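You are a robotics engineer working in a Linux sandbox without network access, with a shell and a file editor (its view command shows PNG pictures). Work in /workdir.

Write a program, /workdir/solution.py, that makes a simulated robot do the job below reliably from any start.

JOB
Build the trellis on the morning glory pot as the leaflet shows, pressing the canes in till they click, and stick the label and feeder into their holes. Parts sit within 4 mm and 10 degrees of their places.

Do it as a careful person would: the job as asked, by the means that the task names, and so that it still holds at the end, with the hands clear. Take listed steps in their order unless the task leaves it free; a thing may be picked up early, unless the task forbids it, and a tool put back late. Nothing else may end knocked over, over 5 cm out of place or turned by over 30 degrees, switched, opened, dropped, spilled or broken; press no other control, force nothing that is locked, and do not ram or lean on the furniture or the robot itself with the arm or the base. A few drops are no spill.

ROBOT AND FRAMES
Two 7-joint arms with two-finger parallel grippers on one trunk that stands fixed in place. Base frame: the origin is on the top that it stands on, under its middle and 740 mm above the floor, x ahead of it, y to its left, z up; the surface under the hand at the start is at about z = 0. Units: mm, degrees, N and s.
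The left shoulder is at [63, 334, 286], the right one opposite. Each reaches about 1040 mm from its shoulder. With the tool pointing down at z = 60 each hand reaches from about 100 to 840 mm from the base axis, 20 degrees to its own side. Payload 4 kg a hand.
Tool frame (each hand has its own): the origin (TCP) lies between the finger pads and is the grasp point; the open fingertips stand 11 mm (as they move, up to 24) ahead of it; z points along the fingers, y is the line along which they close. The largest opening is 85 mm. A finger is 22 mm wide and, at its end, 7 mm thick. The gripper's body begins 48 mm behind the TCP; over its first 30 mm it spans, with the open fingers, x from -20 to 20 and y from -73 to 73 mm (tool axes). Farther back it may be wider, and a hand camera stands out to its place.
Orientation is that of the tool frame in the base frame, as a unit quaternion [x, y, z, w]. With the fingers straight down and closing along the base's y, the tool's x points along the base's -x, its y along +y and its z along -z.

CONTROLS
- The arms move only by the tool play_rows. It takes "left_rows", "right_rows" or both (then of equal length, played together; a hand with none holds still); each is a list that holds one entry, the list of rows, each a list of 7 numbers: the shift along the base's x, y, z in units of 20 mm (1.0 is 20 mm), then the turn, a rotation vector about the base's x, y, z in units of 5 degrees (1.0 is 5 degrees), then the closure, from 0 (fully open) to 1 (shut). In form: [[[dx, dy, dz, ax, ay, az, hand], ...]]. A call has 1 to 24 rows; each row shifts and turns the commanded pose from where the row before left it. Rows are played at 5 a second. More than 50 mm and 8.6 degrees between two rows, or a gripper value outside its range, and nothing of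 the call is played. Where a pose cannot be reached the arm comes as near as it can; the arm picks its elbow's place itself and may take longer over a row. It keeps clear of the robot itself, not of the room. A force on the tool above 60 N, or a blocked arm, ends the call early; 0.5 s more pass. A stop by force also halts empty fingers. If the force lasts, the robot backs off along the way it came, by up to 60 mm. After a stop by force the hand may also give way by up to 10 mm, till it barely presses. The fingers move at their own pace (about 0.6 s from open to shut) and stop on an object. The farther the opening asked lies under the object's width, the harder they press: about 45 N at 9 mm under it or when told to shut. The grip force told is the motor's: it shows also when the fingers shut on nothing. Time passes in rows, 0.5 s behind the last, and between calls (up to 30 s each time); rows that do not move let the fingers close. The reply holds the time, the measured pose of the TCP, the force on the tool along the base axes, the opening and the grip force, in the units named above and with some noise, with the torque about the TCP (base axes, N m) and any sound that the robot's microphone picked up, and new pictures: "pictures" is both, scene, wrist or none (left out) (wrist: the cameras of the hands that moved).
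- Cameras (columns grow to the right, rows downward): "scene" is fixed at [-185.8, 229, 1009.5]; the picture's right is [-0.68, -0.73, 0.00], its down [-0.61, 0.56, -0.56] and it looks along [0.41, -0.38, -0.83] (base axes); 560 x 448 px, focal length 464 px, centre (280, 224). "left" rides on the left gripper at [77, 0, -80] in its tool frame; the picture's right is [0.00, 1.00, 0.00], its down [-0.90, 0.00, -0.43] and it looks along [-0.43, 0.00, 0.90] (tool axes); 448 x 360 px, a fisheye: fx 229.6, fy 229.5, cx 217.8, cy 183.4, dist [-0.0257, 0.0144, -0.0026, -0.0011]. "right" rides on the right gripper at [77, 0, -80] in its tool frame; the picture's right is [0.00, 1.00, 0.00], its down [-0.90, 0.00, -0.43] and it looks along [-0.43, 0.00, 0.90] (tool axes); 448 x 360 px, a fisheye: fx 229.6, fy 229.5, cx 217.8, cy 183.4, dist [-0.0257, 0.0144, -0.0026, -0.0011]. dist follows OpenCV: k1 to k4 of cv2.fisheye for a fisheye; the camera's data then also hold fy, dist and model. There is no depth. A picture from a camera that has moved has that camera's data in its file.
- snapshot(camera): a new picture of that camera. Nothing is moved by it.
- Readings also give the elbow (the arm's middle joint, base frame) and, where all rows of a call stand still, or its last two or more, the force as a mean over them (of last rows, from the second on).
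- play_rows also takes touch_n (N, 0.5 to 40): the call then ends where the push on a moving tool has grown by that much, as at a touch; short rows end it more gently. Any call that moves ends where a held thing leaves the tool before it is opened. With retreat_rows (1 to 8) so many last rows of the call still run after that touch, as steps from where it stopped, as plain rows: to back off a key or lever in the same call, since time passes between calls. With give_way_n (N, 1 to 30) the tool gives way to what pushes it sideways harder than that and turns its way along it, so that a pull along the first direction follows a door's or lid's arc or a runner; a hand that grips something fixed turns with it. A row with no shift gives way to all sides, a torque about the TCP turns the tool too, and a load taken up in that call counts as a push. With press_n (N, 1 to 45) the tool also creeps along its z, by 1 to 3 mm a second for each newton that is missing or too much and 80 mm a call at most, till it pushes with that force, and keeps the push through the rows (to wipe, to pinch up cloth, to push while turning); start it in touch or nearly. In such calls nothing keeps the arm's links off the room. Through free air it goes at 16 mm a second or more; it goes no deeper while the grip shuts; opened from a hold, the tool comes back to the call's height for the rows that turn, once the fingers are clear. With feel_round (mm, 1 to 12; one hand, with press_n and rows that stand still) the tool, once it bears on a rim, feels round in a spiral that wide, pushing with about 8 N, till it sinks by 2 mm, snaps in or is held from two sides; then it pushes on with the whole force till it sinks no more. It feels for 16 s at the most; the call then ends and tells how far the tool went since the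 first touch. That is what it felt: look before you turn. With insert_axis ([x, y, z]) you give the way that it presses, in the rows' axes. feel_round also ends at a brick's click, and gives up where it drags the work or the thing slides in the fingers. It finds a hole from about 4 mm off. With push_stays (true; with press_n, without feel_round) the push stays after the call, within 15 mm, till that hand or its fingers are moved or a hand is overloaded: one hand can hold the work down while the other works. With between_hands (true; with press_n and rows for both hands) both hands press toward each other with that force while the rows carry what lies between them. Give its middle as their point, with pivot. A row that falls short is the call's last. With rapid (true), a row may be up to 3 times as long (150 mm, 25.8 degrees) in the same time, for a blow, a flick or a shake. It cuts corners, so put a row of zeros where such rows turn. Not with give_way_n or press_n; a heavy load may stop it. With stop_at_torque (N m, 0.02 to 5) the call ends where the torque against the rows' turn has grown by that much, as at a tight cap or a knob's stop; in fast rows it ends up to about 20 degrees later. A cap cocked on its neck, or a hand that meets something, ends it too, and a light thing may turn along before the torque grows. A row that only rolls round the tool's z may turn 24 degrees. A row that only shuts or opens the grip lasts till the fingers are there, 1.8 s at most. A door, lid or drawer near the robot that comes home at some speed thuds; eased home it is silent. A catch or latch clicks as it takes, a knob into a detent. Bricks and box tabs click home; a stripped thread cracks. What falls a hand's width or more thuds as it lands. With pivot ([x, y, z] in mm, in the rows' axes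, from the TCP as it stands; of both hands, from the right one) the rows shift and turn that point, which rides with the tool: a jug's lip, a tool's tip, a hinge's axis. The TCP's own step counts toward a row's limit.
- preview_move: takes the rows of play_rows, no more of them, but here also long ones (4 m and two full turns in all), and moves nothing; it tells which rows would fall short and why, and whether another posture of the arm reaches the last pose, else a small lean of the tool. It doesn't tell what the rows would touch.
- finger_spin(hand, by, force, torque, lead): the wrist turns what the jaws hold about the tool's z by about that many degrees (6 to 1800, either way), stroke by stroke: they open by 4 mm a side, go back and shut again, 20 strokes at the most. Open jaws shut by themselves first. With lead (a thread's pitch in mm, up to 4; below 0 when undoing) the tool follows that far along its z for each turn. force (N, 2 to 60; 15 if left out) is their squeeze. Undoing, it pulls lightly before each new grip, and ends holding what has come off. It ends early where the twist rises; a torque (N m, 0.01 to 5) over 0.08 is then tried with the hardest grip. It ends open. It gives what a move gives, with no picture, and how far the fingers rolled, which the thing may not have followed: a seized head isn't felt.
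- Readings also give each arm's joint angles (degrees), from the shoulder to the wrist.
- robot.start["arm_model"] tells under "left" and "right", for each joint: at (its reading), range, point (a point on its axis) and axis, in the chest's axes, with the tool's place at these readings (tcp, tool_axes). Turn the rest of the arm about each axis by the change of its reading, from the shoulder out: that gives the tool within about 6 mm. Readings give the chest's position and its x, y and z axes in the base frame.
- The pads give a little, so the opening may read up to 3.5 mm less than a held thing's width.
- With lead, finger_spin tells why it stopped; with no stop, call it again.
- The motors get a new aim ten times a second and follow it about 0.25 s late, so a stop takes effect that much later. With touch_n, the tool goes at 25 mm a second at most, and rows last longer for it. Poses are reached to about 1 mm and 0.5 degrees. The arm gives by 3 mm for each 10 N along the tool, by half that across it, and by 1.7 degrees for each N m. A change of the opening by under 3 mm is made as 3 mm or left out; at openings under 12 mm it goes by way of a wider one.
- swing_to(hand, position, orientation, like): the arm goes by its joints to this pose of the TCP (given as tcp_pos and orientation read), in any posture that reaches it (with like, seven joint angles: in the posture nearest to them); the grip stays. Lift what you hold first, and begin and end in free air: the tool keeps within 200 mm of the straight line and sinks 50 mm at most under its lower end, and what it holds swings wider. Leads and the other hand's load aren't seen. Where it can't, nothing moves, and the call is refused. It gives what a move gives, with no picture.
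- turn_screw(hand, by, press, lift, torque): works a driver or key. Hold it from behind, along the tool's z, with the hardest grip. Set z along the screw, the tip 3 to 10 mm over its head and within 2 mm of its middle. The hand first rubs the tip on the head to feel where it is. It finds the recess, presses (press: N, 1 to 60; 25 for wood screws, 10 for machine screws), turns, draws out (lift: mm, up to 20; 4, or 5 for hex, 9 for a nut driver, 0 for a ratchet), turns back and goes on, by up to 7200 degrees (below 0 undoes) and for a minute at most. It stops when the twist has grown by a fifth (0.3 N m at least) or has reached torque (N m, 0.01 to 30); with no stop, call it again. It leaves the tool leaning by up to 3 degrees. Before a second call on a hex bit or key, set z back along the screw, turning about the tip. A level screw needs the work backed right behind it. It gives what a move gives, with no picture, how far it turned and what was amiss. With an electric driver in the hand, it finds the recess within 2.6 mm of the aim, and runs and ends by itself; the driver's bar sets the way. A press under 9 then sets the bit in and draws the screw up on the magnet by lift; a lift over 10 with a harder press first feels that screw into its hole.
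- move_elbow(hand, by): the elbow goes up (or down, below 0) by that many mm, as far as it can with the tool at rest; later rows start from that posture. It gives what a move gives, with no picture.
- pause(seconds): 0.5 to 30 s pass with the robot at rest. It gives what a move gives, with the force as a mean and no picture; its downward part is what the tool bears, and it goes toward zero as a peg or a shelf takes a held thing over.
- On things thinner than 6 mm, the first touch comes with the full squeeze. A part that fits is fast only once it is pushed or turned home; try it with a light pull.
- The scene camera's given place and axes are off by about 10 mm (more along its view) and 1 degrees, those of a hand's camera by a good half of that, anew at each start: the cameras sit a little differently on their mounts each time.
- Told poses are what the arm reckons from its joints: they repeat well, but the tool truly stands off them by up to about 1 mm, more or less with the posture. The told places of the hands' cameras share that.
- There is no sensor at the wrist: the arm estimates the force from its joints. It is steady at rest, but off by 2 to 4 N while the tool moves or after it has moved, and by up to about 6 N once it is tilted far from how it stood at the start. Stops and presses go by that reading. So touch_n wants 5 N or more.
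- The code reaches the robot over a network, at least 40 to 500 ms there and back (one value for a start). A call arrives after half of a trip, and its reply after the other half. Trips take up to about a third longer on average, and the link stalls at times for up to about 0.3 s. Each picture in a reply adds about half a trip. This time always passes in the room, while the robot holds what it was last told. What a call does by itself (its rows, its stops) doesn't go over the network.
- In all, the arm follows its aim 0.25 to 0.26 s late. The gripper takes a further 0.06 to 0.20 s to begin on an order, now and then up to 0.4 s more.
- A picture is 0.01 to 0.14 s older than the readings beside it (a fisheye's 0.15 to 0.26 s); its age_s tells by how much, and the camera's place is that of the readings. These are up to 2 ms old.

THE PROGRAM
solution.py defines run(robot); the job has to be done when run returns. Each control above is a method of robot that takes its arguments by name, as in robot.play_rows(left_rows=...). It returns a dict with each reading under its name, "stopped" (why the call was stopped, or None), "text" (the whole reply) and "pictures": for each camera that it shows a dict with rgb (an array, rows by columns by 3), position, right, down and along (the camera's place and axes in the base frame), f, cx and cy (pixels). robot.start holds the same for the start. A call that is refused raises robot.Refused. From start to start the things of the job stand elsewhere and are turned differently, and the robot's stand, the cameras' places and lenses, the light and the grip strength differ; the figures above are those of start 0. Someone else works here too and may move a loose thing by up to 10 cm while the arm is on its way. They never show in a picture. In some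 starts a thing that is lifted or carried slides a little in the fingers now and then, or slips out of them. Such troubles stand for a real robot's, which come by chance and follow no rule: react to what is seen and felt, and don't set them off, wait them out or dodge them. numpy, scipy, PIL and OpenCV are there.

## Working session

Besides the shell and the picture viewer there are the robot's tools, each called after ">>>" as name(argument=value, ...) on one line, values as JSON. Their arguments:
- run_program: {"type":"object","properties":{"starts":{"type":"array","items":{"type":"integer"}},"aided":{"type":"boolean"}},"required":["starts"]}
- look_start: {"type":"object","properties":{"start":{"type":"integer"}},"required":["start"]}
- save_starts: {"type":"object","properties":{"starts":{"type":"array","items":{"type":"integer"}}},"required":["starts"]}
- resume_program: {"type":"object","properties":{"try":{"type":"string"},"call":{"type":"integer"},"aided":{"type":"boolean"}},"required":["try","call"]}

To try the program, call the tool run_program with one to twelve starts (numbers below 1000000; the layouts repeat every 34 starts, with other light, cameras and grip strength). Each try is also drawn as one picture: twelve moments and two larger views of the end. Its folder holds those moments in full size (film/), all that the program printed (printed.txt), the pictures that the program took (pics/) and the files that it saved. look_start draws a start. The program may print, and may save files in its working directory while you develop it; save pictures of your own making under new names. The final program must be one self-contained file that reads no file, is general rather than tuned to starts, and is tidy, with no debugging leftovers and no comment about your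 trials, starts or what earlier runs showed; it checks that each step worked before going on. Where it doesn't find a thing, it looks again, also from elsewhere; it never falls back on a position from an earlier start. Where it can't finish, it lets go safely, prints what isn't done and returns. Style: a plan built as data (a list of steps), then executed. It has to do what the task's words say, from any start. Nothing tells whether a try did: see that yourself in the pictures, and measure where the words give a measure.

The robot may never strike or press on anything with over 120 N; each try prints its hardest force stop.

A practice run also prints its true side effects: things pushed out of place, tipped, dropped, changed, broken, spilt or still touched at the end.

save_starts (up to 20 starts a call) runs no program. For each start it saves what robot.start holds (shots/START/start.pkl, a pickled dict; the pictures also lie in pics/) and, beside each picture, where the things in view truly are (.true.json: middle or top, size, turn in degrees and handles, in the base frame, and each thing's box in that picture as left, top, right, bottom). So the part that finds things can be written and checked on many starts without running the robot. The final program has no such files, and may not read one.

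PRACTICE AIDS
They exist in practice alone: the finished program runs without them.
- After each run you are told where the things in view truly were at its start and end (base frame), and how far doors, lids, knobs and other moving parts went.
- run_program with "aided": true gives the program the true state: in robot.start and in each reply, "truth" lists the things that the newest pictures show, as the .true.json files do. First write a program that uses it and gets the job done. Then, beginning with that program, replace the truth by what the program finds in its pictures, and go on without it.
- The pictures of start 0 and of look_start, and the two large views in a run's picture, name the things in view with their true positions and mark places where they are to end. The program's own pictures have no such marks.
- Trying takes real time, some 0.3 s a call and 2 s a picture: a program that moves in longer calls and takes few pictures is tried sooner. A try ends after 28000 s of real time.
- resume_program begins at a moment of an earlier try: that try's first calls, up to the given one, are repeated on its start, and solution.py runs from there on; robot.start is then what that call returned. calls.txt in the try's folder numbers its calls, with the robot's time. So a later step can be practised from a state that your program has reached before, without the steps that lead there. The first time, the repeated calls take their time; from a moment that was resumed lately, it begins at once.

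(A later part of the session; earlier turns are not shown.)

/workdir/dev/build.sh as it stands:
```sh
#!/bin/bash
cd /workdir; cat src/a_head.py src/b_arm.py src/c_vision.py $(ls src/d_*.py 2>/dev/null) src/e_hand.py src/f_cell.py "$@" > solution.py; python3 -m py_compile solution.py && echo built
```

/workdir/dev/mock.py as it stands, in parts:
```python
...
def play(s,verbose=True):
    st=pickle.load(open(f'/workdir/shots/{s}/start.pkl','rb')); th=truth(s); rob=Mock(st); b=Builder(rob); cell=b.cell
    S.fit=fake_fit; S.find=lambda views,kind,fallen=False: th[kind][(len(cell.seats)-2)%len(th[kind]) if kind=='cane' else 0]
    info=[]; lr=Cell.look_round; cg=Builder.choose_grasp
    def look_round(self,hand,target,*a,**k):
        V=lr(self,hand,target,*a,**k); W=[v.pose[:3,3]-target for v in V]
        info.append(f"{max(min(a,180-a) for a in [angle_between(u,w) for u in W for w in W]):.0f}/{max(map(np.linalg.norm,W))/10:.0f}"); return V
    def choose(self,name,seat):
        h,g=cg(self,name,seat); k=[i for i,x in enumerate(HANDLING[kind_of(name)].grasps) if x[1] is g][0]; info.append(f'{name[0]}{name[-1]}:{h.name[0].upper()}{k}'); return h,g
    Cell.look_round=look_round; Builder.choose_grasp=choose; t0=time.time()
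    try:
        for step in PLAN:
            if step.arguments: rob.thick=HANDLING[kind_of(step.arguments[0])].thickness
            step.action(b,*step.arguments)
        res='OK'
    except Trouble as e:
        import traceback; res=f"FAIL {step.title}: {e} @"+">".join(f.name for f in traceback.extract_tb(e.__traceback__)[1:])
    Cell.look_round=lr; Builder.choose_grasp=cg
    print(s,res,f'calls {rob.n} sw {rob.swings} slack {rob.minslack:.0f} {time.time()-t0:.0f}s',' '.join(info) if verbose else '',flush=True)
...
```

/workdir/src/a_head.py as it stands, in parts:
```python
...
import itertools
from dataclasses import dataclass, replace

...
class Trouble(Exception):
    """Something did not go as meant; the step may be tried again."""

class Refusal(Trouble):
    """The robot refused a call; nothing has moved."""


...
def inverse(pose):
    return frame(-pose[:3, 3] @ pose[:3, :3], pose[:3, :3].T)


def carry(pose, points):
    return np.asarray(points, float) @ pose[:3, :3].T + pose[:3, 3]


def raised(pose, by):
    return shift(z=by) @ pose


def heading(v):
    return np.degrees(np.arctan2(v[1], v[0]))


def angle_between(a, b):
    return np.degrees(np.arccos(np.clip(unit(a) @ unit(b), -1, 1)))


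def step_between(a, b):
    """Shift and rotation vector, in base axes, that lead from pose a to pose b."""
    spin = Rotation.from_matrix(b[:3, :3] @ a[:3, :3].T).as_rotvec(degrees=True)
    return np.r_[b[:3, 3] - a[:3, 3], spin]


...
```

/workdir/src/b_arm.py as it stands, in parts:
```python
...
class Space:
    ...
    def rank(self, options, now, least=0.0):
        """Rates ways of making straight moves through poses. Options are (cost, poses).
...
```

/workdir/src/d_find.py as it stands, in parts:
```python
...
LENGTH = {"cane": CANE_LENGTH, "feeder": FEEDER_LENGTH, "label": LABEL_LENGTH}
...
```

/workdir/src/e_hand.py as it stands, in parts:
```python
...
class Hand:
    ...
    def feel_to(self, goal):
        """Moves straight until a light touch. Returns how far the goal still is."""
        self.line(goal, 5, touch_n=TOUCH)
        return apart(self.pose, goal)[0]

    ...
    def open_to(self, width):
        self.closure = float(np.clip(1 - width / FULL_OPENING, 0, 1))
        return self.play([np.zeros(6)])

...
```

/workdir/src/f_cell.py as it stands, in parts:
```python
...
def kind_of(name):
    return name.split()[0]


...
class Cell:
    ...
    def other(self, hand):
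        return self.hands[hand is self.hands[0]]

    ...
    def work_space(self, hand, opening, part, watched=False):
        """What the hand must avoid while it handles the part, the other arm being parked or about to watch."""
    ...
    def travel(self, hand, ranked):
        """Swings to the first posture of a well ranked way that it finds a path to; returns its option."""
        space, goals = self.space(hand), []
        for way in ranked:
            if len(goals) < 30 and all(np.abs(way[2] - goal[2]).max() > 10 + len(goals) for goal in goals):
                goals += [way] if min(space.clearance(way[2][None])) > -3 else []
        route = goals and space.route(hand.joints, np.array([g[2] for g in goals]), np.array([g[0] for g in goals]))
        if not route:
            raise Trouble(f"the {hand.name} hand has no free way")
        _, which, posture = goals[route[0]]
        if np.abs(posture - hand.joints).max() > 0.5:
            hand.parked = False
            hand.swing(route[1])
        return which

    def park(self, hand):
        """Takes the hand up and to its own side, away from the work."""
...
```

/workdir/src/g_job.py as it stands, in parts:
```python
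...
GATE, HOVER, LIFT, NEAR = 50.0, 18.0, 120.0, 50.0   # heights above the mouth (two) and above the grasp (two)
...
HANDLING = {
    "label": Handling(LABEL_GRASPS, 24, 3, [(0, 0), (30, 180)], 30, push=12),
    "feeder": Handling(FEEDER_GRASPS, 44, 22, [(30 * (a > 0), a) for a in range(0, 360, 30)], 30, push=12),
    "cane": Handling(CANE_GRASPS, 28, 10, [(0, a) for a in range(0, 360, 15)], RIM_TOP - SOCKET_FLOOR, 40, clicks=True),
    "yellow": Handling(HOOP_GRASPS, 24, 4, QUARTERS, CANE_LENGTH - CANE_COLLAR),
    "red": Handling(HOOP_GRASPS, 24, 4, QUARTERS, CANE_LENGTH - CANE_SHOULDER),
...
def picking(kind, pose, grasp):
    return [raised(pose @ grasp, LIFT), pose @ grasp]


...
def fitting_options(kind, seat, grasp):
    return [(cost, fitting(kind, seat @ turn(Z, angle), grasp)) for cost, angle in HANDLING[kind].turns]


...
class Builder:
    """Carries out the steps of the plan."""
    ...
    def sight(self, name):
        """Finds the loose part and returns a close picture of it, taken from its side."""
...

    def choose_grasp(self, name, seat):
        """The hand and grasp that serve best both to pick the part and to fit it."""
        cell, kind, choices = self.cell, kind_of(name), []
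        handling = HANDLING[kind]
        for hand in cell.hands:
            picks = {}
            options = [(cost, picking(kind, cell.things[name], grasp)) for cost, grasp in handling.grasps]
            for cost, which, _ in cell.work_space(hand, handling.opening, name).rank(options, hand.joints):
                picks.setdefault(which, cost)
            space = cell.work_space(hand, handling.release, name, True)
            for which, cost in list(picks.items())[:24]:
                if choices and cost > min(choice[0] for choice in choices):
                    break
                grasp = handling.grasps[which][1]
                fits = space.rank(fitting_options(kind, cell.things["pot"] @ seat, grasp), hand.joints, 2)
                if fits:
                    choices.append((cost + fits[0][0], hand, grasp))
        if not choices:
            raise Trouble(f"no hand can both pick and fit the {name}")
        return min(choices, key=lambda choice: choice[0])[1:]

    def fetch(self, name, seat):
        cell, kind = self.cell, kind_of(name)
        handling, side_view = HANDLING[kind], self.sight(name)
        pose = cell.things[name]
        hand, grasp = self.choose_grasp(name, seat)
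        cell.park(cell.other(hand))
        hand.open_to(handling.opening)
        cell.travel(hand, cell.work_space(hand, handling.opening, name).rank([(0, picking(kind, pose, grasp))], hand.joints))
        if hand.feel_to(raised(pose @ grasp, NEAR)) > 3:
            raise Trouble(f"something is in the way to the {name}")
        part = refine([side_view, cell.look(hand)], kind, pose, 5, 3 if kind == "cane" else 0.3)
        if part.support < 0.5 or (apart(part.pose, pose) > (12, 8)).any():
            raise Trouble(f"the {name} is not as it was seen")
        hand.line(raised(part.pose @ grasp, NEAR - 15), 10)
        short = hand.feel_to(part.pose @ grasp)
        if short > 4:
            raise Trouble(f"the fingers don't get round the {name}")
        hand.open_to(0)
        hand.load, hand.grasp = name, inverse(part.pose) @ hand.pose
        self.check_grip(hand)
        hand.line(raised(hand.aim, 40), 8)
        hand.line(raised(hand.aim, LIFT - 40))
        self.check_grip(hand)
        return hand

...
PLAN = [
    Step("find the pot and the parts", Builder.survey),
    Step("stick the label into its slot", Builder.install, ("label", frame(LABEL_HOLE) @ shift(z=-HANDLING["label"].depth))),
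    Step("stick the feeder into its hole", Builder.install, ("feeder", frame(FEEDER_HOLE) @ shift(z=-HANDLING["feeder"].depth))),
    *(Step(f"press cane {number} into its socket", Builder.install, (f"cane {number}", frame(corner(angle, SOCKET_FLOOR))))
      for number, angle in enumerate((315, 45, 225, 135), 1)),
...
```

```bash
cd /workdir; export OMP_NUM_THREADS=1 OPENBLAS_NUM_THREADS=1; python3 - <<'EOF'
p='src/a_head.py'; s=open(p).read()
s=s.replace('''class Refusal(Trouble):
    """The robot refused a call; nothing has moved."""
''','''class NoWay(Trouble):
    """A move was refused or found no free path; nothing has moved."""
''')
open(p,'w').write(s)
p='src/e_hand.py'; s=open(p).read()
s=s.replace('Refusal','NoWay'); open(p,'w').write(s)
p='src/f_cell.py'; s=open(p).read()
s=s.replace('raise Trouble(f"the {hand.name} hand has no free way")','raise NoWay(f"the {hand.name} hand has no free way")')
open(p,'w').write(s)
p='src/g_job.py'; s=open(p).read()
a=s.index('    def choose_grasp'); b=s.index('        if hand.feel_to(raised(pose @ grasp, NEAR))')
s=s[:a]+'''    def best_grasp(self, hand, name, seat):
        """The cost of the grasp that serves this hand best both to pick the part and to fit it, and that grasp."""
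        cell, kind = self.cell, kind_of(name)
        handling, picks, best = HANDLING[kind], {}, (np.inf, None)
        options = [(cost, picking(kind, cell.things[name], grasp)) for cost, grasp in handling.grasps]
        for cost, which, _ in cell.work_space(hand, handling.opening, name).rank(options, hand.joints):
            picks.setdefault(which, cost)
        space = cell.work_space(hand, handling.release, name, True)
        for which, cost in list(picks.items())[:24]:
            grasp = handling.grasps[which][1]
            fits = cost < best[0] and space.rank(fitting_options(kind, cell.things["pot"] @ seat, grasp), hand.joints, 2)
            if fits and cost + fits[0][0] < best[0]:
                best = cost + fits[0][0], grasp
        return best

    def reach_over(self, name, seat):
        """Brings the better placed hand over the part; returns it and its grasp."""
        cell, kind = self.cell, kind_of(name)
        opening = HANDLING[kind].opening
        choices = [(*self.best_grasp(hand, name, seat), hand) for hand in cell.hands]
        for _, grasp, hand in sorted(choices, key=lambda choice: choice[0]):
            if grasp is not None:
                with suppress(NoWay):
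                    cell.park(cell.other(hand))
                    hand.open_to(opening)
                    way = [(0, picking(kind, cell.things[name], grasp))]
                    cell.travel(hand, cell.work_space(hand, opening, name).rank(way, hand.joints))
                    return hand, grasp
        raise Trouble(f"no hand can both pick and fit the {name}")

    def fetch(self, name, seat):
        cell, kind = self.cell, kind_of(name)
        side_view, pose = self.sight(name), cell.things[name]
        hand, grasp = self.reach_over(name, seat)
'''+s[b:]
open(p,'w').write(s)
p='src/a_head.py'; s=open(p).read()
s=s.replace('from dataclasses','from contextlib import suppress\nfrom dataclasses'); open(p,'w').write(s)
p='dev/mock.py'; s=open(p).read()
s=s.replace('choose_grasp','reach_over'); open(p,'w').write(s)
EOF
cat > dev/logwrap.py <<'EOF'
import pickle, time, traceback, os
np.set_printoptions(precision=2,suppress=True,linewidth=220)
def six(p): return step_between(np.eye(4),p)
class Logged:
    def __init__(s,r): s.r=r; s.start=r.start; s.Refused=r.Refused; s.n=0; s.log=[]; s.truth=r.start.get('truth'); s.verbose=True; s.fits=[]
    def __getattr__(s,name):
        def f(**kw):
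            try: r=getattr(s.r,name)(**kw)
            except s.r.Refused as e:
                print('   REFUSED',name,str(e)[:200]); raise
            s.n+=1
            if r.get('truth'): s.truth=r['truth']
            if name=='snapshot':
                s.log.append((s.n,kw['camera'],r['pictures'][kw['camera']],r.get('truth'))); print(f'   #{s.n} snap {kw["camera"]}'); return r
            h=kw.get('hand') or ('left' if 'left_rows' in kw else 'right' if 'right_rows' in kw else None)
            ex=[l for l in r['text'].split('\n') if l and not l.startswith(('left_','right_','chest','time','hardest','stops so','pictures')) and 'allow a turn' not in l]
            if h and (ex or name!='swing_to'):
                o={k:v for k,v in kw.items() if k not in('hand','left_rows','right_rows','position','orientation','like')}
                print(f"   #{s.n} t{r['time']} {name[:5]} {h[0]} {o or ''} p{r[h+'_tcp_pos']} F{r[h+'_contact_force']} w{r[h+'_grip_width']}/{r[h+'_finger_force']}",ex or '')
            elif ex: print('   #',s.n,name,ex)
            return r
        return f
    def save(s): pickle.dump(dict(log=s.log,fits=s.fits),open('log.pkl','wb'))
TRUE={'pot':'morning glory pot','label':'plant label','feeder':'plant feeder','cane':'green cane','yellow':'yellow hoop','red':'red hoop','leaflet':'trellis leaflet','tips':'morning glory pot'}
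def versus(truth,g):
    c=[a for a in truth or [] if a['name']==TRUE[g.kind]]
    m=carry(g.pose,{'pot':106,'tips':106,'yellow':6,'red':6}.get(g.kind,LENGTH.get(g.kind,0)/2)*Z)
    if not c: return f'at {m}'
    a=min(c,key=lambda a:np.linalg.norm(a['centre']-m))
    return f"at {m} err {m-a['centre']} yaw {heading(g.pose[:2,0]):.1f}/{a['yaw']} tilt {angle_between(g.pose[:3,2],Z):.1f}/{a['tilt']}"
ROB=None; _fit=fit
def fit(views,guesses,*a,**k):
    import sys
    before=[g.pose.copy() for g in guesses]; out=_fit(views,guesses,*a,**k); f=sys._getframe(1); names=[]
    while f and len(names)<6: names.append(f.f_code.co_name); f=f.f_back
    if 'find' not in names:
        ROB.fits.append((ROB.n,names[0],[(next((n for n,_,p,_ in ROB.log if p is v.lens),0),v.camera.mount.copy()) for v in views],[(g.kind,b,g.pose.copy(),g.doubt,g.hidden_below) for g,b in zip(guesses,before)]))
        for g,b in zip(guesses,before): print(f'  fit{len(ROB.fits)-1} {names[0]} {g.kind} n{len(views)} sup {g.support:.2f} v{g.votes} moved {six(inverse(b)@g.pose)}',versus(ROB.truth,g))
    return out
def dump(b,k):
    c=b.cell
    pickle.dump(dict(k=k,n=ROB.n,job={a:v for a,v in vars(b).items() if a!='cell'},cell={a:v for a,v in vars(c).items() if a not in('hands','first_views')},
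        hands=[dict(mount=h.camera.mount,gain=h.camera.gain,cal=h.camera.calibrated,parked=h.parked,load=h.load,grasp=h.grasp,closure=h.closure,aim=h.aim) for h in c.hands]),open(f'state{k}.pkl','wb'))
    print(f'=== step {k} at call {ROB.n}:',PLAN[k].title)
def restore(robot,path):
    d=pickle.load(open(path,'rb')); st=pickle.load(open('/workdir/shots/5/start.pkl','rb'))
    robot.start=dict(robot.start,pictures=st['pictures']); b=Builder(robot); vars(b).update(d['job']); vars(b.cell).update(d['cell']); robot.n=d['n']
    for h,e in zip(b.cell.hands,d['hands']):
        h.camera.mount,h.camera.gain,h.camera.calibrated,h.parked,h.load,h.grasp,h.closure,h.aim=[e[k] for k in('mount','gain','cal','parked','load','grasp','closure','aim')]
    return b,d['k']
EOF
cat > dev/once.py <<'EOF'
RESUME=None
def run(robot):
    global ROB
    ROB=robot=Logged(robot)
    b,k0=restore(robot,RESUME) if RESUME else (Builder(robot),0)
    try:
        for k,step in list(enumerate(PLAN))[k0:]:
            dump(b,k); step.action(b,*step.arguments)
    except Exception: print(traceback.format_exc())
    robot.save()
EOF
dev/build.sh src/g_job.py; (python3 dev/mock.py 24 & python3 dev/mock.py 11; wait); dev/build.sh src/g_job.py dev/logwrap.py dev/once.py
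```

```text
built
24 OK calls 404 sw 164 slack 0 37s 84/22 85/22 ll:L8 64/32 fr:R42 64/32 c1:L14 71/26 c2:L11 64/32 c3:L11 48/21 c4:L9 76/32 yw:L12 45/27 rd:R0 50/27
11 OK calls 443 sw 203 slack 0 37s 85/22 84/22 ll:L1 64/32 fr:L49 52/32 c1:L2 60/21 c2:L2 64/32 c3:R12 64/32 c4:L9 64/32 yw:L12 45/27 rd:L66 45/27
built
```

>>> run_program(starts=[5], aided=true)

```text
start 5: the program ran to its end; ended at 751 s after 361 calls; force stops 0; side effects: mg low is still touched; picture: runs/008_start5/film.png
truly, at the start (base frame, mm): yellow hoop middle [314.0, -155.0, 6.0], turned 2.0 degrees; red hoop middle [603.0, -333.0, 6.0], turned -93.0 degrees; plant label middle [529.0, -92.0, 51.0], turned -107.0 degrees; plant feeder middle [510.0, -151.0, 62.0], turned -107.0 degrees; green cane middle [233.0, 323.0, 17.0], turned -173.0 degrees; green cane middle [275.0, 328.0, 17.0], turned 7.0 degrees; green cane middle [319.0, 334.0, 17.0], turned 7.0 degrees; green cane middle [362.0, 340.0, 17.0], turned 7.0 degrees; morning glory pot middle [405.0, 90.0, 106.0], turned -90.0 degrees; trellis leaflet middle [568.0, 474.0, 133.0], turned -83.0 degrees; label block middle [520.0, -120.0, 18.0], turned -107.0 degrees; cane rest middle [298.0, 329.0, 8.0], turned -83.0 degrees
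truly, at the end (base frame, mm): yellow hoop middle [405.0, 95.0, 345.0], turned -91.0 degrees; red hoop middle [603.0, -333.0, 6.0], turned -93.0 degrees; plant label middle [362.0, 115.0, 115.0], turned -91.0 degrees; plant feeder middle [382.0, 57.0, 126.0], turned -46.0 degrees; green cane middle [340.0, 162.0, 223.0], turned -86.0 degrees; green cane middle [470.0, 26.0, 223.0], turned 116.0 degrees; green cane middle [337.0, 29.0, 223.0], turned 131.0 degrees; green cane middle [473.0, 159.0, 223.0], turned -62.0 degrees; morning glory pot middle [405.0, 94.0, 106.0], turned -91.0 degrees; label block middle [519.0, -121.0, 18.0], turned -107.0 degrees
eck_seated cane n1 sup 0.95 v35 moved [-0.3  -0.1  -0.    1.02  0.31 -0.  ] at [342.48 162.34 222.37] err [ 2.48  0.34 -0.63] yaw 103.5/-86.0 tilt 1.1/0
=== step 7 at call 320: slide the yellow hoop down to the collars
   #330 snap right
   #331 t684.7 play_ r  p[284.4, -108.3, 168.6] F[-1.3, 0.2, 1.9] w24.4/0.1 
   #333 t690.9 play_ r {'touch_n': 8.0} p[406.8, -165.4, 75.5] F[-0.1, 1.3, -1.4] w24.4/0.0 
   #335 snap right
  fit100 refine yellow n2 sup 0.95 v286 moved [-0.15  0.26  0.01 -0.05  0.07  0.02] at [ 313.15 -156.35    6.05] err [-0.85 -1.35  0.05] yaw 1.7/2.0 tilt 0.2/0
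   #336 t693.4 play_ r  p[406.9, -165.4, 61.3] F[0.4, 1.6, -0.1] w24.4/0.1 
   #337 t695.6 play_ r {'touch_n': 8.0} p[406.7, -165.6, 25.4] F[1.9, 1.1, -0.6] w24.4/0.0 
   #338 t696.9 play_ r  p[406.5, -165.2, 26.1] F[1.3, 1.4, 1.3] w7.3/45.7 
   #339 t698.8 play_ r  p[406.8, -165.2, 65.9] F[-0.4, -0.2, -1.7] w7.3/45.2 
   #340 t700.4 play_ r  p[406.7, -164.9, 146.4] F[-0.3, 0.5, -0.7] w7.3/44.9 
   #345 t714.6 play_ r {'touch_n': 8.0} p[390.5, 0.5, 404.2] F[-1.9, 0.4, -2.1] w7.3/45.1 
   #346 t716.0 play_ l  p[224.9, 615.6, 540.3] F[2.2, 1.5, 1.0] w85.1/0.0 
   #349 snap left
   #355 snap left
   #357 snap right
  fit101 measure pot n3 sup 0.59 v468 moved [ 0.65  1.1  -0.57 -0.   -0.   -0.1 ] at [405.44  94.2  105.43] err [ 0.44  0.2  -0.57] yaw -1.6/-91.0 tilt 0.0/0
  fit102 measure tips n3 sup 0.71 v303 moved [-0.47  0.29 -1.29 -0.    0.    0.1 ] at [404.97  94.51 104.71] err [-0.03  0.51 -1.29] yaw -1.5/-91.0 tilt 0.0/0
  fit102 measure yellow n3 sup 0.78 v314 moved [ 1.07  4.24 -0.56  0.34 -0.3  -2.15] at [409.05  92.11 383.76] err [ 0.05  0.11 -0.24] yaw -93.8/-94.0 tilt 0.5/0
   #358 t745.9 play_ r  p[390.4, 1.9, 398.7] F[-0.7, 2.6, -1.1] w7.3/45.5 
   #359 t747.2 play_ r  p[390.0, 2.1, 389.1] F[-1.3, 0.6, 0.5] w7.3/45.5 
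   #361 t750.6 play_ r {'touch_n': 8.0} p[390.5, 2.0, 361.2] F[-0.9, 0.9, 0.1] w7.3/45.4 ["stopped in row 8 (right hand): the force on the tool changed by as much as was asked; the commanded pose now lies on the row's line, as far along as the tool got"]
Traceback (most recent call last):
  File "solution.py", line 1448, in run
    dump(b,k); step.action(b,*step.arguments)
               ~~~~~~~~~~~^^^^^^^^^^^^^^^^^^^
  File "solution.py", line 1190, in install
    self.insert(hand, place)
    ~~~~~~~~~~~^^^^^^^^^^^^^
  File "solution.py", line 1336, in insert
    raise Trouble(f"the {hand.load} doesn't go in")
<run_path>.Trouble: the yellow doesn't go in
```

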